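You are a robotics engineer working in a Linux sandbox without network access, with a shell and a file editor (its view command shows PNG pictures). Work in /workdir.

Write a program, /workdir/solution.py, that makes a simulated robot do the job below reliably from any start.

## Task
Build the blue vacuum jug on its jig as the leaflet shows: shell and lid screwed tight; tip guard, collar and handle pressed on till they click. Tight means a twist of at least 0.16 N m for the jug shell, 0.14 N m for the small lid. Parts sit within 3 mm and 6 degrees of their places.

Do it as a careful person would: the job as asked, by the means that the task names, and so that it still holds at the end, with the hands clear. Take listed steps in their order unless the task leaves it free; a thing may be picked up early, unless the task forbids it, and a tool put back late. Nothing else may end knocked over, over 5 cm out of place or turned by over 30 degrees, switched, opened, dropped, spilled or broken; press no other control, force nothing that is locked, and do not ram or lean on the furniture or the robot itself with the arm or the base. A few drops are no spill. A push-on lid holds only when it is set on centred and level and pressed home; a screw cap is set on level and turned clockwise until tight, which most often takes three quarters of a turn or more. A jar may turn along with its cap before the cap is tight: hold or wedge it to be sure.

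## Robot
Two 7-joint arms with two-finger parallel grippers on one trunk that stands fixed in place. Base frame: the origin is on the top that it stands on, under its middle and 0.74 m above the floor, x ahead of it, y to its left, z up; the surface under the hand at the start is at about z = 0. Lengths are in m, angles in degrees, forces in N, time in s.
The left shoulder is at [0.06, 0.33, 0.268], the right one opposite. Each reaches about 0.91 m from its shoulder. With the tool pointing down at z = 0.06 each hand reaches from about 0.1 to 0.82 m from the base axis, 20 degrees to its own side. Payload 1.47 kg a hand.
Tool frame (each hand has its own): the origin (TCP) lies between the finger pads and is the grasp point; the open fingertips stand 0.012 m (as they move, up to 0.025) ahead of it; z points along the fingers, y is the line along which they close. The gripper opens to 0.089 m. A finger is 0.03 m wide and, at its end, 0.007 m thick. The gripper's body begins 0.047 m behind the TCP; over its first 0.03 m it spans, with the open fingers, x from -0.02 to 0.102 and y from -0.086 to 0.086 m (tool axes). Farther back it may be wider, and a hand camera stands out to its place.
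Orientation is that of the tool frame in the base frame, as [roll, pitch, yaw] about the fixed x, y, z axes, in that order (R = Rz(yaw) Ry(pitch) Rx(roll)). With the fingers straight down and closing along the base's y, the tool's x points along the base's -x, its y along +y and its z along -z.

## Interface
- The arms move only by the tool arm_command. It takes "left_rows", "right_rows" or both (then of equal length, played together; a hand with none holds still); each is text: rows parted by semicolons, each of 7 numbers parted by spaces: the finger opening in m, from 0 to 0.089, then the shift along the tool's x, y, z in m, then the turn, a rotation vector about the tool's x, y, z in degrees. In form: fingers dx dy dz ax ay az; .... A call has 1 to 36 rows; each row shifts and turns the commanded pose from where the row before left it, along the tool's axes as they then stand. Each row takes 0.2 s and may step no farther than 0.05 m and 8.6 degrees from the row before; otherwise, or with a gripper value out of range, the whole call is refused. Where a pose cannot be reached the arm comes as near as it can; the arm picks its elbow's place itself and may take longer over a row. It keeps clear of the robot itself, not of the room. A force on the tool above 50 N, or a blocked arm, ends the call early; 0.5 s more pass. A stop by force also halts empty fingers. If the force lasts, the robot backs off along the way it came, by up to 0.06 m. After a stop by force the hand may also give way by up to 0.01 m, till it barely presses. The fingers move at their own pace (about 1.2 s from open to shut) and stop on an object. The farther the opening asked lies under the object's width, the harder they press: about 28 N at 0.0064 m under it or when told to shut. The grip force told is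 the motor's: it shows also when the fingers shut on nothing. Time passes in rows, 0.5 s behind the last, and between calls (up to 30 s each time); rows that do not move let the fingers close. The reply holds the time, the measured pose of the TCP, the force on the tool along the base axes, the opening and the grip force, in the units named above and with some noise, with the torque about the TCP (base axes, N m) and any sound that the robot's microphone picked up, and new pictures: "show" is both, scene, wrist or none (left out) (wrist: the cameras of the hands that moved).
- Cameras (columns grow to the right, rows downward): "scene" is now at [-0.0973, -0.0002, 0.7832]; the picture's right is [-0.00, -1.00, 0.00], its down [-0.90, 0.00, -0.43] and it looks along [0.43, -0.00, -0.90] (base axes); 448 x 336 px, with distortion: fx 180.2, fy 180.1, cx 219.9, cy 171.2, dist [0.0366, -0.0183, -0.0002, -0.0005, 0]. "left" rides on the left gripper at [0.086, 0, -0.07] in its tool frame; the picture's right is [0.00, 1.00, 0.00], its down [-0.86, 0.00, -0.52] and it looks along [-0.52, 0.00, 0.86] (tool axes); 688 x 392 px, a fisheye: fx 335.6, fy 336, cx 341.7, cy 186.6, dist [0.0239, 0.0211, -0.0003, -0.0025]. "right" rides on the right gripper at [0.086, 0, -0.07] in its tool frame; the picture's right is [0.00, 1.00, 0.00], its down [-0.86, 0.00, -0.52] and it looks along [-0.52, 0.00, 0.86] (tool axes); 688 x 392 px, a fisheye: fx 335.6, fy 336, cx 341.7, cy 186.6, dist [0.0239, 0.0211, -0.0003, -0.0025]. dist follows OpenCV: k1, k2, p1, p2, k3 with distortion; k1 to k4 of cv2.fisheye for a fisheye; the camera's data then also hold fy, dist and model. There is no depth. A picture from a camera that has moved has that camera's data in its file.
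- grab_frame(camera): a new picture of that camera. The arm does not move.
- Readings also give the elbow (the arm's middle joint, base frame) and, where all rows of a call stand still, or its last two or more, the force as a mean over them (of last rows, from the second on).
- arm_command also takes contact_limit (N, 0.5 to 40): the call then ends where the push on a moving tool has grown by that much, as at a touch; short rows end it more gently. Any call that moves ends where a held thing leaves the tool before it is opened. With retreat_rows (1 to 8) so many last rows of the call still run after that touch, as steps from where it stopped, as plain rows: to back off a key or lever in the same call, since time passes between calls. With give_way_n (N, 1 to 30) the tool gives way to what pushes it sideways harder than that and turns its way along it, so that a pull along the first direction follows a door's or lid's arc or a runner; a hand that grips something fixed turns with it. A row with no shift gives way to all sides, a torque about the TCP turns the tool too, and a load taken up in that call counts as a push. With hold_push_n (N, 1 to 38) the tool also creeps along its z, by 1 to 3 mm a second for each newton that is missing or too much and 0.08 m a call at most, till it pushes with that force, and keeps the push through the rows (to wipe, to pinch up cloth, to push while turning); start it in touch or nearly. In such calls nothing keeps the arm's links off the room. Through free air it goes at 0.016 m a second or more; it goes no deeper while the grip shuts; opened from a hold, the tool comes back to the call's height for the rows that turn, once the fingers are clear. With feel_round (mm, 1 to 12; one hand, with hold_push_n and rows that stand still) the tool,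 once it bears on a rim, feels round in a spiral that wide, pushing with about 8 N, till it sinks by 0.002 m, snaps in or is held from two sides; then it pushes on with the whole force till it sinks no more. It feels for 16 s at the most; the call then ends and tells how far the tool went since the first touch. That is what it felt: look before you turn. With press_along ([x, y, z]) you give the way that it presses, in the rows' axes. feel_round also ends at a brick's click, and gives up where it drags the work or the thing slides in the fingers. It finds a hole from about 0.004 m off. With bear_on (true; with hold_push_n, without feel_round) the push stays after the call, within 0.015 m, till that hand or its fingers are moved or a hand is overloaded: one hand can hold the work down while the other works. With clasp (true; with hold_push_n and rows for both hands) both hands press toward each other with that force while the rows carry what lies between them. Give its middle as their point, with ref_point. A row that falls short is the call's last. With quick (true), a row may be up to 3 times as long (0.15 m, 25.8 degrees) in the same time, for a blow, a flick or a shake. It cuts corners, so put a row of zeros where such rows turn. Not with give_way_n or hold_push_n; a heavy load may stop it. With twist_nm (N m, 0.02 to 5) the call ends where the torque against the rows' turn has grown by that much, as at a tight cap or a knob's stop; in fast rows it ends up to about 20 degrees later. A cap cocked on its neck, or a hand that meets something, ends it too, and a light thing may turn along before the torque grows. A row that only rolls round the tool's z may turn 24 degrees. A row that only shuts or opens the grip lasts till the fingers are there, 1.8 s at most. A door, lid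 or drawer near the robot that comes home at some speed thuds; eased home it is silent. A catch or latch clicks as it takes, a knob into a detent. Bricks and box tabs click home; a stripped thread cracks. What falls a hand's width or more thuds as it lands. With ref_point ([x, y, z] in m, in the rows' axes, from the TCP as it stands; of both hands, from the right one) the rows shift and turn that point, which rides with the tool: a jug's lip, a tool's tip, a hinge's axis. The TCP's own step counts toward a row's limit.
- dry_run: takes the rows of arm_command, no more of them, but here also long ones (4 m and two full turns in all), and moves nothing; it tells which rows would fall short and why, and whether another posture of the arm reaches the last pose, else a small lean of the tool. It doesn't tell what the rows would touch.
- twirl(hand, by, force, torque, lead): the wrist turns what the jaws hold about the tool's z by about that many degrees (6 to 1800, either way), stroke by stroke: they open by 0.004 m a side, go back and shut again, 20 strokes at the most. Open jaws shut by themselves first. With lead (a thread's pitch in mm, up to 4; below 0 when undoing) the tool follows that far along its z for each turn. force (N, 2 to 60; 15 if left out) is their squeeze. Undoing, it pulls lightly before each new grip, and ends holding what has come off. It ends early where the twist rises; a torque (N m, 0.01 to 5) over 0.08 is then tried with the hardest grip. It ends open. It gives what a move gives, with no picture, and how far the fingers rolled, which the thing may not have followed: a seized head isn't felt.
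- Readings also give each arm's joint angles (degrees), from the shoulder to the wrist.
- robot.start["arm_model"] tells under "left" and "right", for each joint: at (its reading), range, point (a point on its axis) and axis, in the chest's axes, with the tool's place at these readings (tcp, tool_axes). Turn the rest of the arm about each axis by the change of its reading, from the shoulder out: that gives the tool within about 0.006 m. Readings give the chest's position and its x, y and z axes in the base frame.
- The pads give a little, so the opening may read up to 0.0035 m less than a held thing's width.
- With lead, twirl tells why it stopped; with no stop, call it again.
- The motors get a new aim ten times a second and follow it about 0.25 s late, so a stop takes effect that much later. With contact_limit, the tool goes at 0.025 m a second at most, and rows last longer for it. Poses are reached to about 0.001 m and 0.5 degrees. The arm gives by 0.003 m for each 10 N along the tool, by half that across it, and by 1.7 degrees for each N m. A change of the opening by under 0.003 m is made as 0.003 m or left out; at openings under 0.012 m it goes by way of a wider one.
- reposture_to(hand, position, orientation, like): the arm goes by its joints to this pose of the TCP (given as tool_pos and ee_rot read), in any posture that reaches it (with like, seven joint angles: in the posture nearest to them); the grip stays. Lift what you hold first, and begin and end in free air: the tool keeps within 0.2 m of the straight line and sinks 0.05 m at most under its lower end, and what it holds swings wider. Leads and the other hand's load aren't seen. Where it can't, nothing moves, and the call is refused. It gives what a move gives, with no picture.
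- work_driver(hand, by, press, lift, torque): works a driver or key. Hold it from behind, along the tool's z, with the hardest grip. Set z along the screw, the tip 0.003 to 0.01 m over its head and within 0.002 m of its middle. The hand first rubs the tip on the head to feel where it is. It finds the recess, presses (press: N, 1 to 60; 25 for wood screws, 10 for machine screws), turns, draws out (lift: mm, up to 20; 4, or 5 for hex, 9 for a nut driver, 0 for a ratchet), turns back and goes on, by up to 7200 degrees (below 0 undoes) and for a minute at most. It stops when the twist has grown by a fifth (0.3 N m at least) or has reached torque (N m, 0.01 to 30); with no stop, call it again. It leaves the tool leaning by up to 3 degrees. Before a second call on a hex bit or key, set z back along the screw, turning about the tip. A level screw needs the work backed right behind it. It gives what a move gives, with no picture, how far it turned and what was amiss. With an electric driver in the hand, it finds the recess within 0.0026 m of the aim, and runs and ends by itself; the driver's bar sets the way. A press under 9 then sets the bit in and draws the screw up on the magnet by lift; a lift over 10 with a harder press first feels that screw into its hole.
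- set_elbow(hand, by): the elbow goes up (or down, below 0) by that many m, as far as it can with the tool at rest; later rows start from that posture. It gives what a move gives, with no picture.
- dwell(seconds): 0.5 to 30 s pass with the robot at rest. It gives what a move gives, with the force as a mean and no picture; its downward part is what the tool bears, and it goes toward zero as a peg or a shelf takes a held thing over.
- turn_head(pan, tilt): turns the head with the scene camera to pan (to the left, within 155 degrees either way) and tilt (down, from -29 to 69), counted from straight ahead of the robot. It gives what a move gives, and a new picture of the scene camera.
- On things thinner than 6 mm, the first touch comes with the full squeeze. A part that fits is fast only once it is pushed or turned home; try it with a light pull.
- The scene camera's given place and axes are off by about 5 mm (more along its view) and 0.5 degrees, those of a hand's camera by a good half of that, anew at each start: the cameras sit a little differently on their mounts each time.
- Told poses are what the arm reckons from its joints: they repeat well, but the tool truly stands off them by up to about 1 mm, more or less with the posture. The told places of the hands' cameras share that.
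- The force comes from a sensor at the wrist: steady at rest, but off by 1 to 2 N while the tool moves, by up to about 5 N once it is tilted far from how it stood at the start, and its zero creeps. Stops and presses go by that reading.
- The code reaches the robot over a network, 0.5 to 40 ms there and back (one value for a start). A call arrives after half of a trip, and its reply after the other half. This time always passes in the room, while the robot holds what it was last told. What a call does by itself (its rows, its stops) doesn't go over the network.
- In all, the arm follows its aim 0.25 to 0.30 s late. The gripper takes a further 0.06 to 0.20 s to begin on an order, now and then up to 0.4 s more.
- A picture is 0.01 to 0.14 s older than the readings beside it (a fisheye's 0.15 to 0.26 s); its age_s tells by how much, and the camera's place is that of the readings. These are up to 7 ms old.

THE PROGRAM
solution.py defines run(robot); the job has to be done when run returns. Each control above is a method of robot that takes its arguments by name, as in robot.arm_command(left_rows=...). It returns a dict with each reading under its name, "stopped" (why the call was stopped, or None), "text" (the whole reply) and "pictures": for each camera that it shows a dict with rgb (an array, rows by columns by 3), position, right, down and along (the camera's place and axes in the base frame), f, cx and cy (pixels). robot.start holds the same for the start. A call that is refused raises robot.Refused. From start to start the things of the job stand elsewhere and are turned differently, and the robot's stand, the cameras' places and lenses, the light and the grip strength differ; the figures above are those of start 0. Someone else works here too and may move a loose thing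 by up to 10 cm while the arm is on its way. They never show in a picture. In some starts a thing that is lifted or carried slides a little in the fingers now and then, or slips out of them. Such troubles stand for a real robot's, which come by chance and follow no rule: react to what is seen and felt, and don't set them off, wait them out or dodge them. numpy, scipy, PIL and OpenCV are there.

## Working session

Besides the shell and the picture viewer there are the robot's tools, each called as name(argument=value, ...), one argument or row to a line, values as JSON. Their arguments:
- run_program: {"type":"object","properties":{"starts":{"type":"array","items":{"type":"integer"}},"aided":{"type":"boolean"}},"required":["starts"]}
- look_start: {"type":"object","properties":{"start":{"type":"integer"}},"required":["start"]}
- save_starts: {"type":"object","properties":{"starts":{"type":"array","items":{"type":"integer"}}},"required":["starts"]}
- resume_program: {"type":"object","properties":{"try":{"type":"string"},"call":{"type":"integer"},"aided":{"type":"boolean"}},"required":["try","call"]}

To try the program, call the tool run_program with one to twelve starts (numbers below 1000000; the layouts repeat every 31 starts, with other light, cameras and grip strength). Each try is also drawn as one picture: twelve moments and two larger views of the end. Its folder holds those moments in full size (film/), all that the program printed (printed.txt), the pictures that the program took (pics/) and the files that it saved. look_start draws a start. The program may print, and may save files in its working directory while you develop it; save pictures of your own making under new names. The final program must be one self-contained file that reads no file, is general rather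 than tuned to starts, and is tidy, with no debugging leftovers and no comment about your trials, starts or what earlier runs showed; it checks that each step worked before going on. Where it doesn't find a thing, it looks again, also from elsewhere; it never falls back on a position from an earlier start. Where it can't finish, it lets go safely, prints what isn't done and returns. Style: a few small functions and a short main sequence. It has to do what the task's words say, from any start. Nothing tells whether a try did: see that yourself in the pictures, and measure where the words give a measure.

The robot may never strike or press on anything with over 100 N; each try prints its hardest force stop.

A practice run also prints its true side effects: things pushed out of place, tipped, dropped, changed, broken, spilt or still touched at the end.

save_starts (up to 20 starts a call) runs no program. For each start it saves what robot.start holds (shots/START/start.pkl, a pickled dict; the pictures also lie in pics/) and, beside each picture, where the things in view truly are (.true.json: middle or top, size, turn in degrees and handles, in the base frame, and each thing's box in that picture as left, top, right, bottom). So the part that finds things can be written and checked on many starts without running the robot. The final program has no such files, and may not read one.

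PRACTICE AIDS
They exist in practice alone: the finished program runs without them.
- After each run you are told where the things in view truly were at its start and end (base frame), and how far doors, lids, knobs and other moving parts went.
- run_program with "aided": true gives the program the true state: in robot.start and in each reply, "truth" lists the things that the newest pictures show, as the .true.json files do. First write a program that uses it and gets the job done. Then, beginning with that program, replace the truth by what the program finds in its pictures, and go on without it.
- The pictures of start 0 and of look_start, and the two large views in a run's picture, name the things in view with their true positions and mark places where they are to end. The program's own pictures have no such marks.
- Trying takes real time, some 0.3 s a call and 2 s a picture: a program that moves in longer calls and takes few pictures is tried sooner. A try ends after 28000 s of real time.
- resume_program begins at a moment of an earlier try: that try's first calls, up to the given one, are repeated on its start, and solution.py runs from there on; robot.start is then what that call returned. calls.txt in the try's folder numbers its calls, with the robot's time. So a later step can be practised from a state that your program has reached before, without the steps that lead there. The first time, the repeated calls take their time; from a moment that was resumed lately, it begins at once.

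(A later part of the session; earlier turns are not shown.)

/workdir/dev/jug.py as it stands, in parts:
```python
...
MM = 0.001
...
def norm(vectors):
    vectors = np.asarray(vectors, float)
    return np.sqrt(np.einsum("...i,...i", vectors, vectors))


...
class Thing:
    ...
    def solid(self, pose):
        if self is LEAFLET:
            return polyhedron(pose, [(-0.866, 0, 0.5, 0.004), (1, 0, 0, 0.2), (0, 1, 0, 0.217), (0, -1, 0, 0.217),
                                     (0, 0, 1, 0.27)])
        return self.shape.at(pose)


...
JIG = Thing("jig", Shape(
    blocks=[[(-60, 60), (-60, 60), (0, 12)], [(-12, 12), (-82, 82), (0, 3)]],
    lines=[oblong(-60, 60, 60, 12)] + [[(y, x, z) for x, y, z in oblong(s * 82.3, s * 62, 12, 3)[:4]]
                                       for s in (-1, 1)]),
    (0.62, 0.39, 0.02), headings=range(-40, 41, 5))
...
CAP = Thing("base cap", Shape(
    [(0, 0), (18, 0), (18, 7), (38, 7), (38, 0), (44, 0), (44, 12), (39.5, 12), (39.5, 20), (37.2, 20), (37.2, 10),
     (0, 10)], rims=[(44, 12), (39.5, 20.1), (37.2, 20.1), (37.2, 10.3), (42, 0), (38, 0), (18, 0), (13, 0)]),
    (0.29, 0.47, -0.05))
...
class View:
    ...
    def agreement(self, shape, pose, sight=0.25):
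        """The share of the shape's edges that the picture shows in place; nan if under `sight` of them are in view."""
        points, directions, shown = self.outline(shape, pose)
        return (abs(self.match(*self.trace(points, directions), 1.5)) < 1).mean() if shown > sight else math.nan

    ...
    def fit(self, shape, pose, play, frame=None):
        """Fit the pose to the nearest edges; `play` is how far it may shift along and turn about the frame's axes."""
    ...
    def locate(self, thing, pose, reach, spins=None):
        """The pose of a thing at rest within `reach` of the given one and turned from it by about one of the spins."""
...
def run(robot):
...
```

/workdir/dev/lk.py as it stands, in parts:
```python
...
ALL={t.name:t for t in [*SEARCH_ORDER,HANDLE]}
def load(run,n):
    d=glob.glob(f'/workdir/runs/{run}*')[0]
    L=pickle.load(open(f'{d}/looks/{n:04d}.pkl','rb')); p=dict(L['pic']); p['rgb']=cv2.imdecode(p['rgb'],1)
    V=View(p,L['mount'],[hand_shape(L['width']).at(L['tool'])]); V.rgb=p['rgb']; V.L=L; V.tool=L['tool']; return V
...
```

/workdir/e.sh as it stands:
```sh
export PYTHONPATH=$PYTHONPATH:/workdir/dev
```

```bash
cd /workdir && . ./e.sh && cat > dev/t73.py <<'EOF'
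from lk import *
import re
from multiprocessing import Pool
def one(run):
    out=[]; name=run.split('/')[-1]
    for f in sorted(glob.glob(run+'/looks/*.pkl')):
        d=pickle.load(open(f,'rb'))
        if d['by']=='line_up' and d['load'] and d['load'][0] in('tip guard','cushion') and 'base cap' in d['built']:
            res=[]
            for base in (JIG,CAP):
                V=load(name,int(f[-8:-4])); W={ALL[k]:v for k,v in d['where'].items()}; part=ALL[d['load'][0]]
                V.blinds+=[part.solid(d['tool']@d['load'][1]),*[t.solid(p) for t,p in W.items() if t is not base]]
                seen=V.fit(base.shape,V.locate(base,W[base],0.003,[0]),np.array([MM,MM,0,0,0,0]))
                res+=[V.agreement(base.shape,seen,0.15),*((seen.p-W[JIG].p)[:2]*1000)]
            out.append((name[-3:],d['load'][0][:3],*np.round(res,2)))
    return out
with Pool(4) as p: R=sum(p.map(one,sorted(glob.glob('/workdir/runs/08[67]_*'))),[])
A=np.array([r[2:] for r in R],float)
print(len(A),'share jig',np.nanmin(A[:,0]),np.nanmedian(A[:,0]),'cap',np.sort(A[:,3])[:6],np.nanmedian(A[:,3]),'nan',np.isnan(A[:,3]).sum())
D=A[:,4:6]-A[:,1:3]; print('diff mean',D.mean(0),'sd',D.std(0),'max',np.sort(norm(D))[-5:])
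EOF
python dev/t73.py
```

```text
48 share jig 0.66 0.88 cap [0.61 0.62 0.64 0.65 0.67 0.67] 0.73 nan 0
diff mean [-0.2008  0.0588] sd [0.2661 0.2309] max [0.5731 0.5749 0.5883 0.6485 0.6768]
```

```bash
cd /workdir && cat e.sh && cat build.sh && wc -l src/*.py && cat src/6_steps.py
```

```text
export PYTHONPATH=$PYTHONPATH:/workdir/dev
cat /workdir/src/*.py > /workdir/dev/jug.py
   223 src/1_geometry.py
   132 src/2_parts.py
   385 src/3_vision.py
   401 src/4_arms.py
   224 src/5_cell.py
   435 src/6_steps.py
   356 src/7_work.py
  2156 total


# ---------------------------------------------------------------- the leaflet's steps

SNUG, HARD = 0.2, 0.36
PAD_SPOTS = [(0, 0.008), (0, 0.005), (0.008, 0.006), (-0.008, 0.006), (0.011, 0.004), (-0.011, 0.004)]


@dataclass(eq=False)
class Hold:
    """A way to grip a part, in its own frame: the fingertips go down to `tips`, where it is `width` wide."""
    tips: float
    width: float
    squeeze: float = 0.007
    along: float = 0.0
    aside: float = 0.0
    yaws: tuple = range(0, 360, 10)
    leans: tuple = (0, 20, -20, 35, -35, -50)

    @property
    def opening(self):
        return min(OPEN, self.width + 0.013)

    def tool(self, yaw, lean, aside=0.0):
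        """The tool's pose on the part. A leaning pad holds it near its lowest corner."""
        R = tool_down(yaw, lean)
        corner = 0.015 * np.sign(lean) * R[:, 0]
        beyond = (corner + 0.012 * R[:, 2]) * [1, 1, 0] * (0.6 if abs(lean) < 40 else 1)
        place = [self.along, 0, self.tips] + aside * R[:, 1] + beyond
        return Pose(place - corner - finger_reach(self.width) * R[:, 2], R)

    def loads(self, part, leans):
        hand = hand_balls(self.width)[PADS:]
        tools = [self.tool(*way) for way in itertools.product(self.yaws, leans, {self.aside, -self.aside})]
        return [Load(part, self, tool.inverse(), (180 - tool.tilt) / 30) for tool in tools
                if gap(hand, tool, [part.shape.distance]) > 0]

    def headroom(self, tool):
        """How far the hand stays above the bench while its fingers shut."""
        tips = tool.p[2] + tool.R[2] @ [0, 0, finger_reach(self.width)]
        corner = tips - abs(tool.R[2, :2]) @ [0.015, self.opening / 2 + 0.007]
        return min(corner, gap(hand_balls(self.opening)[PADS:], tool, [lambda points: points[:, 2]]) - 0.003)

    def landing(self, part, tool):
        """The most upright pose in which the part can be let go on the bench, with the tool at that pose on it.
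        The more it would still lean, the higher that may be. Just short of its side it could fall either way."""
        axis = np.cross(UP, tool.R[:, 2])
        for tilt in (*range(0, 65, 5), *range(90, 180, 5)):
            R = Rotation.from_rotvec(tilt * axis / (norm(axis) + 1e-9), degrees=True).as_matrix()
            rest = Pose(max(0, part.shape.depth(R) - R[2] @ part.shape.middle) * UP, R)
            if (rest @ tool).tilt > 107 and self.headroom(rest @ tool) > -(3 + tilt / 5) * MM:
                return rest.shifted(max(0, -self.headroom(rest @ tool)) * UP)
        return rest

    def pinches(self, part, pose, solids):
        """Grips from all sides for a part that has tumbled to that pose, if need be with a corner of the pads."""
        hand, shut = hand_balls(self.opening), hand_balls(self.width) - [0, 0, 0, 2.5 * MM]
        for yaw, lean in itertools.product(self.yaws, range(-175, 180, 10)):
            R = tool_down(yaw, lean)
            point = [self.along, 0, min(self.tips + 0.004, part.shape.height - MM)] + self.aside * R[:, 1]
            for edge, depth in PAD_SPOTS if (pose.R @ R)[2, 2] < -0.45 and abs((pose.R @ R)[2, 1]) < 0.4 else ():
                tool = Pose(point + R @ [edge, 0, depth - finger_reach(self.width)], R)
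                if (self.headroom(pose @ tool) > 0 and gap(hand, pose @ tool, solids) > 0.002
                        and gap(shut, tool, [part.shape.distance]) > 0):
                    rest = self.landing(part, tool)
                    awkward = (360 - (pose @ tool).tilt - (rest @ tool).tilt) / 30 + abs(edge) / 0.005
                    fall = part.middle(rest)[2] - part.shape.depth(rest.R)
                    yield Load(part, self, tool.inverse(), rest.tilt / 4 + fall / 0.004 + awkward, rest)


def lower(arm, pose, depth):
    """Lower the load gently, to `depth` under that pose at most; returns how far above the pose it came to bear."""
    height = math.inf
    while 0.003 < arm.load_pose.p[2] - pose.p[2] < height - 0.001 or height == math.inf:
        height = arm.load_pose.p[2] - pose.p[2]
        arm.rise(-height - depth, step=0.003, contact_limit=4)
    arm.check_grip()
    return arm.load_pose.p[2] - pose.p[2]


def rub_in(arm, pose, depth):
    """Lower a load that has too little play to drop in by itself. Where it bears, it is led round in small circles
    under a light push, for as long as that makes it sink."""
    height, before = lower(arm, pose, depth), math.inf
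    while 0.003 < height < before - MM:
        arm.follow([arm.aimed.shifted(aside) for aside in [*np.tile(circle(MM, 0, 6), (2, 1)), 0]], hold_push_n=2.5)
        arm.ease()
        height, before = lower(arm, pose, depth), height
    return height


def lower_in(arm, pose, depth, entered=0.0045):
    """Lower the load to that pose; where it bears higher than `entered` above it, lift it and try a little aside."""
    above, heights = arm.aimed, []
    attempt, spacing = (rub_in, 2 * MM) if arm.load.part in (HANDLE, STRAINER) else (lower, MM)
    asides = sorted(square(2 * spacing, spacing), key=norm)
    for aside in asides[:5] + asides[:21]:
        if heights:
            arm.rise(above.p[2] - arm.aimed.p[2])
            arm.move(above.shifted(aside))
        heights.append(attempt(arm, pose, depth))
        if heights[-1] < max(entered, max(heights) - 0.005):
            return heights[-1]
    raise Trouble(f"it stays {min(heights) / MM:.0f} mm too high")


def set_on(arm, step, seat):
    lower_in(arm, step.first_touch(seat), step.touch - step.home + MM)


def feed_in(arm, step, seat):
    """The strainer's foot would hook under the gasket and lift the jug, so once it is through it is not drawn back."""
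    arm.cell.engaged = step.part
    lower_in(arm, step.first_touch(seat), step.touch - step.home + MM, entered=step.caught - step.touch)


def stir_on(arm, step, seat):
    """A ring swings between the pads where it catches, so it is led down over the rim in small circles."""
    lower(arm, step.first_touch(seat), 0)
    centre, rounds = arm.aimed, np.tile(circle(1.5 * MM, 0, 6), (6, 1))[:35]
    arm.follow([centre.shifted(aside - 0.2 * MM * k * UP) for k, aside in enumerate([*rounds, np.zeros(3)])])
    lower(arm, seat, MM)


def drop_onto_hexagon(arm, step, seat):
    """Turn the cap under a light push till its socket takes the jig's hexagon."""
    for _ in range(2):
        if arm.load_pose.p[2] > step.home + 2.5 * MM:
            arm.twist(seat.p, 66, rate=3, hold_push_n=5, twist_nm=0.12)
            arm.ease()
    if arm.load_pose.p[2] > step.home + 2.5 * MM:
        raise Trouble("it does not drop onto the hexagon")


def clicks(arm, sink):
    """Push harder and harder till there is a click, or till the hand has sunk that far without one."""
    try:
        arm.press(43, lambda sunk: "snap" in arm.cell.heard or sunk > sink)
    except Trouble:
        if "snap" not in arm.cell.heard:  # the jolt of a click may trip the force stop
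            raise
        arm.cell.stopped_at = None
    return "snap" in arm.cell.heard


def touch_top(arm, step, seat):
    """Let go of the part and set the fingertips on its top; returns how far that stands too high."""
    opening, along = step.pushed_by
    top = Pose(seat.apply([along, 0, step.part.shape.height + finger_reach(opening)]), tool_down(arm.pose.yaw))
    arm.release()
    arm.rise(top.p[2] + 0.016 - arm.pose.p[2], step=0.006)
    arm.fingers(opening)
    arm.settle(top.shifted(0.014 * UP))
    arm.rise(-0.015, step=0.004, contact_limit=4)
    return max(0, arm.pose.p[2] - top.p[2])


def press_top(arm, step, seat):
    if not clicks(arm, touch_top(arm, step, seat) + 0.005):
        raise Trouble("it does not click")


def press(arm, step, seat):
    """Push the part home in the grip. Where it slides in the fingers instead, push on its top."""
    if not clicks(arm, 0.003):
        press_top(arm, step, seat)


def tamp(arm, step, seat):
    """A soft ring slides in the light grip where it drags, so it is pushed down from above."""
    touch_top(arm, step, seat)
    arm.press(10, lambda sunk: sunk > 0.012)


def tighten(arm, seat, slack):
    """Turn on by single degrees; tells whether the thread came to a hard stop, or stayed snug as the pads slid.
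    A snug lid is not turned past its heading, as that could drive the shell on, and the handle with it."""
    twists, last = [0], STEP_OF[LID].seats(arm.cell.where[JIG])[0].yaw
    while twists[-1] < HARD and np.sum(np.array(twists) > SNUG) < 22:
        if arm.load.part is LID and twists[-1] > SNUG and -20 < wrap(arm.load_pose.yaw - last) < 1:
            break
        if arm.wound > 150:
            return False
        arm.twist(seat.p, 1, hold_push_n=5)
        twists.append(abs(arm.reading("moment")[2] - slack))
    return True


def screw(arm, step, seat):
    """Turn it clockwise by half turns till it is tight."""
    arm.cell.engaged = step.part
    for _ in range(7):
        slack = arm.reading("moment")[2]
        stiff = arm.twist(seat.p, np.clip(110 - arm.wound, 12, 180), hold_push_n=5, twist_nm=0.1)
        tight = stiff and tighten(arm, seat, slack)
        if tight and arm.load_pose.p[2] > step.home + 2 * MM:
            raise Trouble("it is stiff before it is down")
        arm.ease()
        if tight:
            return
        regrip(arm, step, seat)
    raise Trouble("it does not get tight")


def regrip(arm, step, seat):
    """Let go, turn the hand back by half a turn above the part, and grip it again."""
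    pose = Pose([*seat.p[:2], arm.load_pose.p[2]], turn("z", arm.load_pose.yaw))
    load = Load(step.part, step.hold, step.hold.tool(arm.pose.yaw + 180 - pose.yaw, 0).inverse())
    arm.release()
    arm.rise(0.024)
    arm.twist(arm.aimed.p, -180, rate=15)
    arm.settle(pose @ load.pose.inverse())
    arm.grasp(load, pose)


@dataclass(eq=False)
class Step:
    """How a part goes on. Its underside is clear of the jug above `clear`, first bears on it at `touch` and ends at
    `home`; from `caught` down it may not be lifted off again. It is lined up with `base`, held with one of the `leans`
    and brought home by the `actions`. `spares` are further holds, good only for moving it about the bench. `pushed_by`
    is the opening of the fingers that push on its top, and where along it they do."""
    part: Thing
    hold: Hold
    clear: float
    touch: float
    home: float
    actions: tuple = (set_on,)
    base: Thing = JIG
    leans: tuple = (0,)
    beside: float = 0.0
    headings: tuple = range(0, 360, 30)
    spares: tuple = ()
    pushed_by: tuple = (0.0, 0.0)
    caught: float = 0.0

    def seats(self, jig):
        return [jig @ Pose([0, self.beside, self.home], turn("z", yaw)) for yaw in self.headings]

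    def first_touch(self, seat):
        return seat.shifted((self.touch - self.home) * UP)

    @property
    def fastens(self):
        return self.actions[-1] in (press, press_top, screw)

    def sits(self, pose, seat, play):
        """Whether the pose is the seat's, with that much play to the sides."""
        off = self.part.middle(pose) - self.part.middle(seat)
        turned = self.part in (COLLAR, HANDLE) and abs(wrap(pose.yaw - seat.yaw)) > 6
        return norm(off[:2]) < play and abs(off[2]) < 0.003 and pose.tilt < 6 and not turned


COARSE = range(0, 360, 20)
BESIDE_LUGS = (-40, -20, 0, 20, 40, 140, 160, 180, 200, 220)
NECK_LEANS = (0, 20, -20, 45, -45, 70, -70, 90, -90)
STEPS = [
    Step(CAP, Hold(0.0125, 0.0796), 0.018, 0.017, 0.012, (set_on, drop_onto_hexagon), spares=[Hold(0, 0.036)]),
    Step(GUARD, Hold(0.004, 0.0148), 0.032, 0.023, 0.0225, (set_on, press)),
    Step(CUSHION, Hold(0.003, 0.0348, squeeze=0.0018), 0.034, 0.0345, 0.022, (stir_on, tamp), pushed_by=(0.019, 0)),
    Step(LINER, Hold(0.122, 0.038, yaws=COARSE, leans=NECK_LEANS), 0.034, 0.026, 0.026, leans=NECK_LEANS,
         spares=[Hold(0.040, 0.0696, leans=(90, -90, 75, -75))]),
    Step(GASKET, Hold(0.005, 0.008, squeeze=0.005, aside=0.0175, leans=(20, -20, 35, -35)), 0.162, 0.154, 0.1535,
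         leans=(20, -20), base=LINER, spares=[Hold(-0.004, 0.0034, squeeze=0.0034, aside=0.0205)]),
    Step(SHELL, Hold(0.124, 0.0508, yaws=COARSE, leans=NECK_LEANS), 0.165, 0.029, 0.024, (set_on, screw),
         spares=[Hold(0.082, 0.083, leans=(90, -90)),
                 Hold(-0.004, 0.005, squeeze=0.005, aside=0.0415, yaws=COARSE, leans=(135, -135, 150, -150))],
         caught=0.029),
    Step(RING, Hold(0, 0.0608), 0.165, 0.163, 0.144, (stir_on,)),
    Step(COLLAR, Hold(0.018, 0.058, yaws=BESIDE_LUGS), 0.165, 0.150, 0.149, (set_on, press_top), headings=[-90],
         pushed_by=(0.046, 0)),
    Step(HANDLE, Hold(0.1055, 0.0149, along=0.010, yaws=(0, 180), leans=(0,)), 0.081, 0.068, 0.068, (set_on, press_top),
         beside=0.0572, headings=[-90], pushed_by=(0, 0.009),
         spares=[Hold(0.060, 0.008, squeeze=0.008, along=-0.023, yaws=(90, 270)),
                 Hold(0.060, 0.0149, along=-0.023, yaws=(0, 180))]),
    Step(STRAINER, Hold(0.037, 0.041), 0.185, 0.1465, 0.129, (feed_in,), spares=[Hold(0.010, 0.0267)], caught=0.1615),
    Step(LID, Hold(0.017, 0.059, yaws=BESIDE_LUGS), 0.185, 0.1763, 0.1723, (set_on, screw), headings=[-90],
         spares=[Hold(0.003, 0.042)], caught=0.1763),
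]
STEP_OF = {step.part: step for step in STEPS}


# ---------------------------------------------------------------- planning

def taking(tool):
    return [tool.backed(0.06), tool, lifted(tool, 0.06)]


def seating(cell, step, load):
    """Ways to bring the load onto the jug: from above, to the first touch, and on through a first turn."""
    ways, turns = [], (25, 50, 75) if step.part in (CAP, SHELL, LID) else ()
    for seat in step.seats(cell.where[JIG]):
        down = step.first_touch(seat) @ load.pose.inverse()
        above = down.shifted((step.clear + 0.04 - step.touch) * UP)
        ways.append([above, down, *(down.spun(-angle, seat.p) for angle in turns)])
    return ways


def putting(spots, load):
    return [taking(spot @ load.rest @ load.pose.inverse())[::-1] for spot in spots]


def around(cell, load, where):
    """What the hand has to keep clear of as it takes a part. The handle's top is gripped right above its stand."""
    on_stand = load.hold is STEP_OF[HANDLE].hold and where[HANDLE].tilt < 15
    return cell.solids([load.part, STAND] if on_stand else [load.part], where)


def plans(cell, loads, onward, skip, where, count=5):
    """(arm, load, posture) for the best ways to take a part such that one of the ways `onward(load)` is open."""
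    grips = [(load, where[load.part] @ load.pose.inverse()) for load in loads]
    grips = [(load, taking(tool)) for load, tool in grips if tool.tilt > 115 and load.hold.headroom(tool) > -MM]
    if not grips:
        return []
    loads, ways = zip(*grips)
    part, opening, near = loads[0].part, loads[0].hold.opening, around(cell, loads[0], where)
    picks = [(cost + loads[i].cost, arm, i, q) for arm in cell.arms for cost, i, q in arm.options(ways, near, opening)]
    found, tried = [], set()
    for cost, arm, i, q in sorted(picks, key=lambda pick: pick[0]):
        if (arm, i) in tried or len(found) == count or len(tried) == 40:
            continue
        tried.add((arm, i))
        rest = arm.options(onward(loads[i]), cell.solids([part, *skip], where), opening, loads[i])
        if rest and arm.route(q, cell.solids((), where)):
            found.append((cost + rest[0][0], arm, loads[i], q))
    return [plan[1:] for plan in sorted(found, key=lambda plan: plan[0])]


def seat_plans(cell, step, count=5, lying_at=None):
    """Plans to take the part straight to the jug, for when all steps before it are done."""
    before = {earlier.part: earlier.seats(cell.where[JIG])[0] for earlier in STEPS[:STEPS.index(step)]}
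    where = {**cell.where, **before, step.part: lying_at or cell.where[step.part]}
    return plans(cell, step.hold.loads(step.part, step.leans), lambda load: seating(cell, step, load), [JIG, *before],
                 where, count)


def crowding(cell, part):
    """A function that tells how much room places on the bench leave a part, and the hand that is to come for it."""
    solids = cell.solids([part]) + [cylinder(Pose(arm.shoulder), 0.11, -0.3, 0) for arm in cell.arms]
    return lambda places: np.min([solid(places) for solid in solids], 0)


def free_places(cell, part):
    """Places on the bench, first those where the hand has the most room."""
    jig = cell.where[JIG]
    places = bench_grid([(0.16, 0.5), (max(-0.5, jig.p[1] - 0.5), 0.55)], 0, 0.02).reshape(-1, 3)
    room = np.minimum(crowding(cell, part)(places), norm(places - jig.p) - 0.09)
    scores = np.minimum(room, 0.14) - 0.08 * norm(places - jig.p)
    scores[room < part.shape.radius + 0.02] = -1
    while scores.max() > -1:
        place = places[scores.argmax()]
        scores[norm(places - place) < 0.10] = -1
        yield place


def turned_round(part, spots):
    return [spot.spun(yaw, part.middle(spot)) for spot in spots for yaw in range(0, 360, 30)]


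def standings(cell, step):
    """Poses in which to stand a part up: in its holder if it needs one, else where it can be put on from."""
    if step.part is HANDLE:
        return [cell.where[STAND] @ ON_STAND @ Pose().spun(yaw, PEG) for yaw in (0, 180)]
    if step.part is LINER:
        return turned_round(LINER, [cell.where[CUP] @ IN_CUP])
    spots = (Pose(place) for place in free_places(cell, step.part) if seat_plans(cell, step, 1, Pose(place)))
    return turned_round(step.part, itertools.islice(spots, 5))


def lyings(cell, part, R):
    """Poses in which to lay a part down, tilted by `R`."""
    above = part.shape.depth(R) * UP - R @ part.shape.middle
    return turned_round(part, [Pose(place + above, R) for place in itertools.islice(free_places(cell, part), 5)])


def holder(part, spots):
    """The thing that a part is set into at those spots, if any."""
    return {LINER: [CUP], HANDLE: [STAND]}.get(part, []) if spots[0].tilt < 45 else []


def rightings(cell, step, pose):
    """Lists of grips by which a part at that pose may be stood up or brought nearer to that, the better ones first."""
    yield step.hold.loads(step.part, step.hold.leans)
    most = 1 if step.part is HANDLE else max(pose.tilt - 20, 30)
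    for hold in () if step.part.tumbled else (step.hold, *step.spares):
        yield [load for load in hold.pinches(step.part, pose, cell.solids([step.part])) if load.rest.tilt < most]


def shiftings(cell, step, pose):
    """Lists of grips by which a part that lies at that pose may be moved, to lie much as it does."""
    for hold in (step.hold, *step.spares):
        if step.part.tumbled:
            yield hold.loads(step.part, hold.leans)
        else:
            yield [replace(load, rest=Pose(), cost=(180 - (pose @ load.pose.inverse()).tilt) / 30)
                   for load in hold.pinches(step.part, pose, cell.solids([step.part]))]


def move_plans(cell, step, pose, grips, spots):
    """Plans to move a part from that pose to one of the spots, by the first list of `grips` that allows of any."""
    for loads in grips(cell, step, pose) if spots else ():
        found = plans(cell, loads, lambda load: putting(spots, load), holder(step.part, spots),
                      {**cell.where, step.part: pose})
        if found:
            return found
    return []


def restage_plans(cell, step):
    """Plans to stand a part up in a better place or else to lay it where that can be done, and the poses to aim for."""
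    pose, stands = cell.where[step.part], standings(cell, step)
    found = move_plans(cell, step, pose, rightings, stands)
    if found or pose.tilt < 45:
        return found, stands
    spots = lyings(cell, step.part, (step.part.tumbled[0][0] if step.part.tumbled else pose).R)
    if not step.part.tumbled:
        spots = [spot for spot in spots[::2] if move_plans(cell, step, spot, rightings, stands)]
    return move_plans(cell, step, pose, shiftings, spots), spots


def draggings(cell, part):
    """Lists of ways for shut fingers to draw a part along, into the open first and then toward the jig. They bear on
    its top, or else on the end of it that has the most room."""
    pose, middle, room = cell.where[part], part.middle(cell.where[part]), crowding(cell, part)
    level = middle + (part.shape.depth(-pose.R) - 2 * MM) * UP + square(0.08, MM)
    top = level[part.solid(pose)(level) < part.solid(pose)(level).min() + MM]
    ends = 0.15 * middle + 0.85 * pose.apply(np.vstack(part.shape.hulls))
    least = min(room(middle[None])[0] - 2 * MM, part.shape.radius)
    ring = middle + circle(part.shape.radius + 0.015, 0, 24)
    shifts = circle(max(0.025, part.shape.radius), 0, 12)
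    shifts = [shift for shift in shifts if room(np.linspace(middle, middle + shift, 9)).min() > least]
    shifts.sort(key=lambda by: norm(middle + by - cell.where[JIG].p) - room(ring + by).clip(max=0.05).sum())
    spots = top[norm(top - top.mean(0)).argmin()], ends[(room(ends) + room(ends + 0.06 * UP)).argmax()]
    for spot, shift, lean in itertools.product(spots, shifts[:4], (0, -25)):
        tools = [Pose(spot, tool_down(yaw, lean)) @ Pose([0.015 * (lean < 0), 0, -finger_reach(0)]) for yaw in COARSE]
        yield [[tool.shifted(by) for by in (0.05 * UP, 2 * MM * UP, 2 * MM * UP + shift)] for tool in tools]
```

```bash
cd /workdir && cat src/7_work.py
```

```text
# ---------------------------------------------------------------- handling

def close_look(cell, arm, part, reach, spins=None):
    """Bring the part's pose up to date from a picture; tells whether the picture, if it covers the place, shows it."""
    view = arm.look(cell.blinds(part))
    if math.isnan(view.agreement(part.shape, cell.where[part])):
        return True
    pose = view.locate(part, cell.where[part], reach, spins)
    if part is LINER and pose.tilt < 45:
        pose = view.fit(part.shape, pose, np.array([MM, MM, 2 * MM, 1, 1, 0]))
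    else:
        pose = Pose([*pose.p[:2], cell.where[part].p[2]], pose.R)
    seen = view.agreement(part.shape, pose) > 0.8 * part.least(pose)
    if seen:
        cell.enter(part, pose)
    return seen


def approach(cell, choices):
    """Go to a part by the first of the plans that works; returns the arm and the grip."""
    for arm, load, q in choices:
        if arm.allowed(q[None])[0]:
            arm.fingers(load.hold.opening)
            if arm.travel(q, cell.solids()) and arm.can_follow(taking(cell.where[load.part] @ load.pose.inverse())):
                return arm, load
            cell.park(arm)
    raise Trouble("there is no way to it")


def close_in(cell, arm, load):
    """Look at the part from near by, bring the fingers round it, look once more and grip it."""
    part, grip = load.part, load.pose.inverse()
    planned = cell.where[part] @ grip
    seen = close_look(cell, arm, part, 0.010, NEARLY if part is HANDLE else None)
    tool = cell.where[part] @ grip
    if not seen or norm(tool.p - planned.p) > 0.012 or (planned.inverse() @ tool).angle > 12:
        raise Trouble("it is not where it was")
    if arm.room_at(taking(tool), around(cell, load, cell.where)).min() < -0.003:
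        cell.in_work = None
        raise Trouble("this grip would bring the arm too near to something")
    arm.move(tool.backed(0.055))
    if arm.move(tool.backed(0.003), step=0.01, contact_limit=8):
        arm.halt("it met something beside the part")
    arm.settle(tool)
    close_look(cell, arm, part, 0.003, [0])
    arm.settle(cell.where[part] @ grip)
    arm.grasp(load, cell.where[part])


def take(cell, choices):
    """Go to a part, grip it and lift it; returns the arm. A posture in which that fails is not tried again."""
    arm, load = approach(cell, choices)
    part, posture, cell.in_work = load.part, arm.joints, load.part
    try:
        close_in(cell, arm, load)
    except Trouble:
        arm.shun(posture)
        raise
    del cell.where[part]
    arm.load.sighting = Sighting(arm.look(cell.blinds(part)), part.shape, arm.load_pose)
    if part is not cell.engaged:
        lift(cell, arm)
    return arm


def lift(cell, arm):
    """Lift the load off what it is on: a hand's breadth off the bench, or clear of the jug."""
    step, place = STEP_OF[arm.load.part], arm.load_pose.p
    on_jug = norm((place - step.seats(cell.where[JIG])[0].p)[:2]) < 0.04
    arm.move(lifted(arm.aimed, 0.016), step=0.004)
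    arm.move(lifted(arm.aimed, max(0.044, (step.clear + 0.02 - place[2]) * on_jug)), step=0.011)
    arm.check_grip()


def swings(arm):
    """The frame between the pads, and the poses that the load would have after a swing there."""
    pads = arm.pose.backed(0.006 - finger_reach(arm.width))
    return pads, [pads @ Pose(R=turn("y", angle)) @ pads.inverse() @ arm.load_pose for angle in range(-24, 25)]


def refit_load(arm, view):
    """See how far the part has slid, swung or rolled between the pads since it was taken; tells whether it is seen."""
    part, edges, tool = arm.load.part, arm.load.sighting, arm.pose
    pads, swung = swings(arm)
    swung = [pose for pose in swung if view.outline(edges, pose)[2] > 0.6] or [arm.load_pose]
    drops = np.array([drop * MM / 2 * down for drop in range(-4, 25) for down in (tool.R[:, 2], -UP)])
    play = np.array([0.3 * MM, 0.3 * MM, MM, 0.1, 0.1, 0.1])
    poses = [arm.load_pose, view.fit(edges, arm.load_pose, play, pads),
             view.fit(edges, slide(edges, swung, drops, [view]), play + [0, 0, 0, 0, 1, 0], pads)]
    shares = np.nan_to_num([view.agreement(edges, pose, 0.1) for pose in poses])
    pose = poses[np.argmax(shares > max(shares) - (0.04 if part.tumbled else 0.12))]
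    if part in (COLLAR, LID):
        pose = edges.turned(view, pose)
    if max(shares) > 0.35:
        arm.load.pose = tool.inverse() @ pose
    return max(shares) > 0.35


def watch_handle(cell, arm):
    """Held by its side, the handle shows too little of itself to the hand's own camera. So the other hand's finds out
    how it hangs above its stand."""
    stand, views = cell.where[STAND], cell.look_around(arm.load_pose.apply(0.03 * UP), 0.21)
    cell.park(cell.other(arm))
    if len(views) < 2:
        return
    for view in views:
        view.blinds.append(hand_shape(arm.width).at(arm.pose))
    shifts = MM * np.array(list(itertools.product(range(-10, 11), range(-3, 4), range(-10, 11)))) @ arm.pose.R.T
    pose = fit_all(HANDLE.shape, slide(HANDLE.shape, swings(arm)[1][::2], shifts, views), views)
    seen = fit_all(STAND.shape, slide(STAND.shape, [stand], square(0.008, 0.7 * MM), views), views)
    if min(agreed(HANDLE, pose, views), agreed(STAND, seen, views)) > 0.4:
        top = STAND.shape.height * UP
        arm.load.pose = arm.pose.inverse() @ pose.shifted(stand.apply(top) - seen.apply(top))


def aim(arm, pose):
    """The tool's pose that brings the part in the hand to that pose."""
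    return pose @ arm.load.pose.inverse()


def let_go(arm):
    if arm.load:
        arm.release()
    arm.withdraw()


def carry(arm, choices):
    """Bring the load above a spot of the first of the choices that has one in reach; returns that spot."""
    for spots in filter(None, choices):
        way = arm.go(putting(spots, arm.load), holder(arm.load.part, spots))
        if way:
            return way[1] @ arm.load.pose
    raise Trouble("there is no way to a free place")


def put_down(cell, arm, choices):
    """Set the load down on the bench. If it is not seen to stand as it should, its place stays in doubt."""
    part, toppled = arm.load.part, arm.load.rest.p[2] > 0
    for _ in range(2):
        spot = carry(arm, choices)
        pegged = part is HANDLE and spot.tilt < 45
        if pegged:
            watch_handle(cell, arm)
        seen = pegged or refit_load(arm, arm.look())
        true = seen and (spot.inverse() @ arm.load_pose).angle < 8
        if true or not seen:
            break
    arm.settle(aim(arm, Pose(spot.p + 0.04 * UP, (spot if true else arm.load_pose).R)), arm.load.pose.p)
    arm.rise(-0.025, step=0.01, contact_limit=6)
    height = (lower_in if pegged and true else lower)(arm, spot, 0.003 if true else 0.02)
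    let_go(arm)
    cell.where[part] = spot
    if true and height < 0.005 and not toppled:
        cell.in_work = None


def restage(cell, step):
    """Move a part to a better place on the bench; tells whether there was a way to."""
    choices, spots = restage_plans(cell, step)
    if choices:
        print(f"moving the {step.part.name} to a free place")
        put_down(cell, take(cell, choices), [spots])
    return bool(choices)


def drag(cell, part):
    """Set the shut fingertips on a part that no grip gets at, and draw it a little way into the open."""
    for arm in sorted(cell.arms, key=lambda arm: norm(arm.shoulder - cell.where[part].p)):
        arm.fingers(0)
        way = next(filter(None, (arm.go(ways, [part]) for ways in draggings(cell, part))), None)
        if way:
            print(f"drawing the {part.name} into the open")
            cell.in_work = part
            if arm.rise(-0.06, step=0.005, contact_limit=3):
                arm.move(arm.aimed.shifted(way[2].p - way[1].p), step=0.003, hold_push_n=3)
            arm.withdraw()
            return True
    return False


def line_up(cell, arm, step, seat):
    """The seat, corrected by where a picture shows the step's base."""
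    view = arm.look()
    if not refit_load(arm, view) or (Pose(R=seat.R.T) @ arm.load_pose).angle > 13:
        raise Trouble("it does not sit in the fingers as it did")
    view.blinds += [step.part.solid(arm.load_pose), *cell.blinds(step.base)]
    known = cell.where[step.base]
    seen = view.fit(step.base.shape, view.locate(step.base, known, 0.003, [0]), np.array([MM, MM, 0, 0, 0, 0]))
    share = view.agreement(step.base.shape, seen, 0.15)
    if share < 0.25 and step.base in cell.built:
        cell.built.remove(step.base)
        raise Trouble(f"the {step.base.name} is not seen in its place")
    seen = seen if share > 0.8 * step.base.plain else known
    R = cell.where[COLLAR].R if step.part is HANDLE else seat.R
    return Pose([*(seen.apply(step.base.shape.height * UP) - step.beside * R[:, 0])[:2], seat.p[2]], R)


def bring_over(cell, arm, step):
    """Bring the load close above its seat, lined up with it; returns the seat."""
    way = arm.go(seating(cell, step, arm.load), [JIG, *cell.built])
    if not way:
        raise Trouble("there is no way to the jig")
    seat = (way[1] @ arm.load.pose).shifted((step.home - step.touch) * UP)
    arm.check_grip()
    for height in [step.clear + 0.015] + [step.touch + 0.012] * (step.part is SHELL):
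        if arm.move(aim(arm, seat.shifted((height - step.home) * UP)), step=0.01, contact_limit=6):
            raise Trouble("it meets something on its way down")
        seat = line_up(cell, arm, step, seat)
        arm.settle(aim(arm, seat.shifted((height - step.home - 0.008) * UP)), arm.load.pose.p)
    return seat


def inspect(cell, arm, step, seat):
    """Whether a picture shows the part where it should sit."""
    part, view = step.part, arm.look(cell.blinds(step.part))
    spins = part.headings if part is LID else NEARLY if len(part.headings) > 1 else [0]
    pose = fit_all(part.shape, view.locate(part, seat, 0.003, spins), [view])
    seen = agreed(part, pose, [view]) > 0.8 * part.plain
    if seen and part is LINER:  # it may lean a little on the cushion, which the gasket has to allow for
        cell.where[part] = Pose([*pose.p[:2], seat.p[2]], pose.R)
    if seen and part is COLLAR:  # the handle has to follow its socket
        cell.where[part] = Pose(seat.p, turn("z", pose.yaw))
    return seen and step.sits(pose, seat, 0.004)


def put_on(cell, arm, step):
    """Bring the load home. A click or a tight thread shows that it is there; else a picture has to."""
    part = step.part
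    seat = Pose([*arm.load_pose.p[:2], step.home]) if part is cell.engaged else bring_over(cell, arm, step)
    cell.heard = ""
    for action in step.actions:
        action(arm, step, seat)
    if step.fastens:
        cell.built.append(part)
    cell.where[part] = seat
    let_go(arm)
    if inspect(cell, arm, step, seat):
        cell.built += [part] * (not step.fastens)
    elif step.fastens:
        print(f"the {part.name} is fast, though the picture does not show it quite in its place")
    else:
        raise Trouble("it is not seen in its place")


def empty_hand(cell, arm):
    """Set down what the hand has taken up, unless that is fast on the jug, and draw the hand back from things."""
    if arm.holds() and arm.load.sighting and arm.load.part not in (cell.engaged, *cell.built):
        part, step = arm.load.part, STEP_OF[arm.load.part]
        if arm.load_pose.p[2] < step.clear + 0.02:
            lift(cell, arm)
        rests = [*(rest for rest, _ in part.tumbled), arm.load_pose]
        put_down(cell, arm, [standings(cell, step), *(lyings(cell, part, rest.R) for rest in rests)])
    if arm.load or arm.room(arm.joints[None], cell.solids())[0] < 0.02:
        let_go(arm)


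def clear_hands(cell):
    """Bring both hands to their rests, empty. A part that was still in work is no longer known to be anywhere."""
    for arm in cell.arms:
        empty_hand(cell, arm)
    if cell.in_work not in (None, *cell.built):
        cell.lose(cell.in_work)
    cell.in_work = None
    cell.park_both()


def find_again(cell, step):
    """Hunt for a part, first on the jug if it was lost there. It may have fallen into its place or be caught in it."""
    part, seat = step.part, step.seats(cell.where[JIG])[0]
    half = np.array([0.04, 0.04, (step.clear + 0.02 - step.home) / 2])
    middle = seat.p + (half[2] + part.shape.middle[2] - part.shape.depth(seat.R)) * UP
    near = cell.last[part].p[2] > 0.01 and norm((cell.last[part].p - seat.p)[:2]) < 0.08
    cell.recover(part, [(middle, half, [seat])] * bool(near))
    pose = cell.where[part]
    if not step.fastens and step.sits(pose, seat, 0.006):
        cell.built.append(part)
    elif step.caught and step.sits(pose, Pose([*seat.p[:2], np.clip(pose.p[2], step.home, step.caught)]), 0.003):
        cell.engaged = part
    elif cell.engaged is part:
        cell.engaged = None


def make_room(cell, step):
    """Move a later part that would be out of reach at its turn; tells whether there was one."""
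    return any(not seat_plans(cell, later, 1) and restage(cell, later) for later in STEPS[STEPS.index(step) + 1:])


def clear_round(cell, part):
    """Move away a loose part that lies close to this one, which may shift with it; tells whether there was one."""
    points = cell.where[part].apply(np.vstack(part.shape.hulls))
    gaps = {other: other.solid(pose)(points).min() for other, pose in cell.where.items()
            if other in STEP_OF and other not in (part, *cell.built) and not holder(other, [pose])}
    moved = any(gaps[other] < 0.04 and restage(cell, STEP_OF[other]) for other in sorted(gaps, key=gaps.get))
    if moved:
        cell.lose(part)
    return moved


def work_on(cell, step):
    """Put the part on, or else move it to where that can be done from."""
    part, choices = step.part, seat_plans(cell, step)
    if choices:
        put_on(cell, take(cell, choices), step)
    elif part is cell.engaged or not (restage(cell, step) or clear_round(cell, part) or drag(cell, part)):
        raise Trouble("no arm can reach it")


def install(cell, step):
    """Work on a step till it is done. After a trouble the hands are cleared and what is in doubt is looked for."""
    troubles = []
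    for attempt in range(20):
        try:
            clear_hands(cell)
            cell.review([each.part for each in STEPS if each.part not in cell.built])
            for each in [each for each in STEPS if each.part in cell.missing]:
                find_again(cell, each)
            if step.part in cell.built:
                return
            due = next(each for each in STEPS if each.part not in cell.built)
            if attempt > 8 or not make_room(cell, due):
                work_on(cell, due)
        except Trouble as trouble:
            troubles.append(f"{(cell.in_work or step.part).name}: {trouble}")
            print(troubles[-1])
            if troubles.count(troubles[-1]) == 5:
                break
    raise Trouble(f"the {step.part.name} does not go on")


def stand_down(cell):
    """Leave both hands empty and clear of the work. What can go nowhere else is set down where it is."""
    for _ in range(3):
        try:
            return clear_hands(cell)
        except Trouble as trouble:
            print(f"the hands are not clear: {trouble}")
        for arm in cell.arms:
            if arm.load:
                with contextlib.suppress(Trouble):
                    arm.rise(-arm.load_pose.p[2], contact_limit=4)
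                    let_go(arm)


def run(robot):
    cell = Cell(robot)
    try:
        cell.get_ready()
        for step in STEPS:
            install(cell, step)
    except Trouble as trouble:
        print(f"giving up: {trouble}")
    stand_down(cell)
    left = [step.part.name for step in STEPS if step.part not in cell.built]
    print("not done: " + ", ".join(left) if left else "the jug is built")
```

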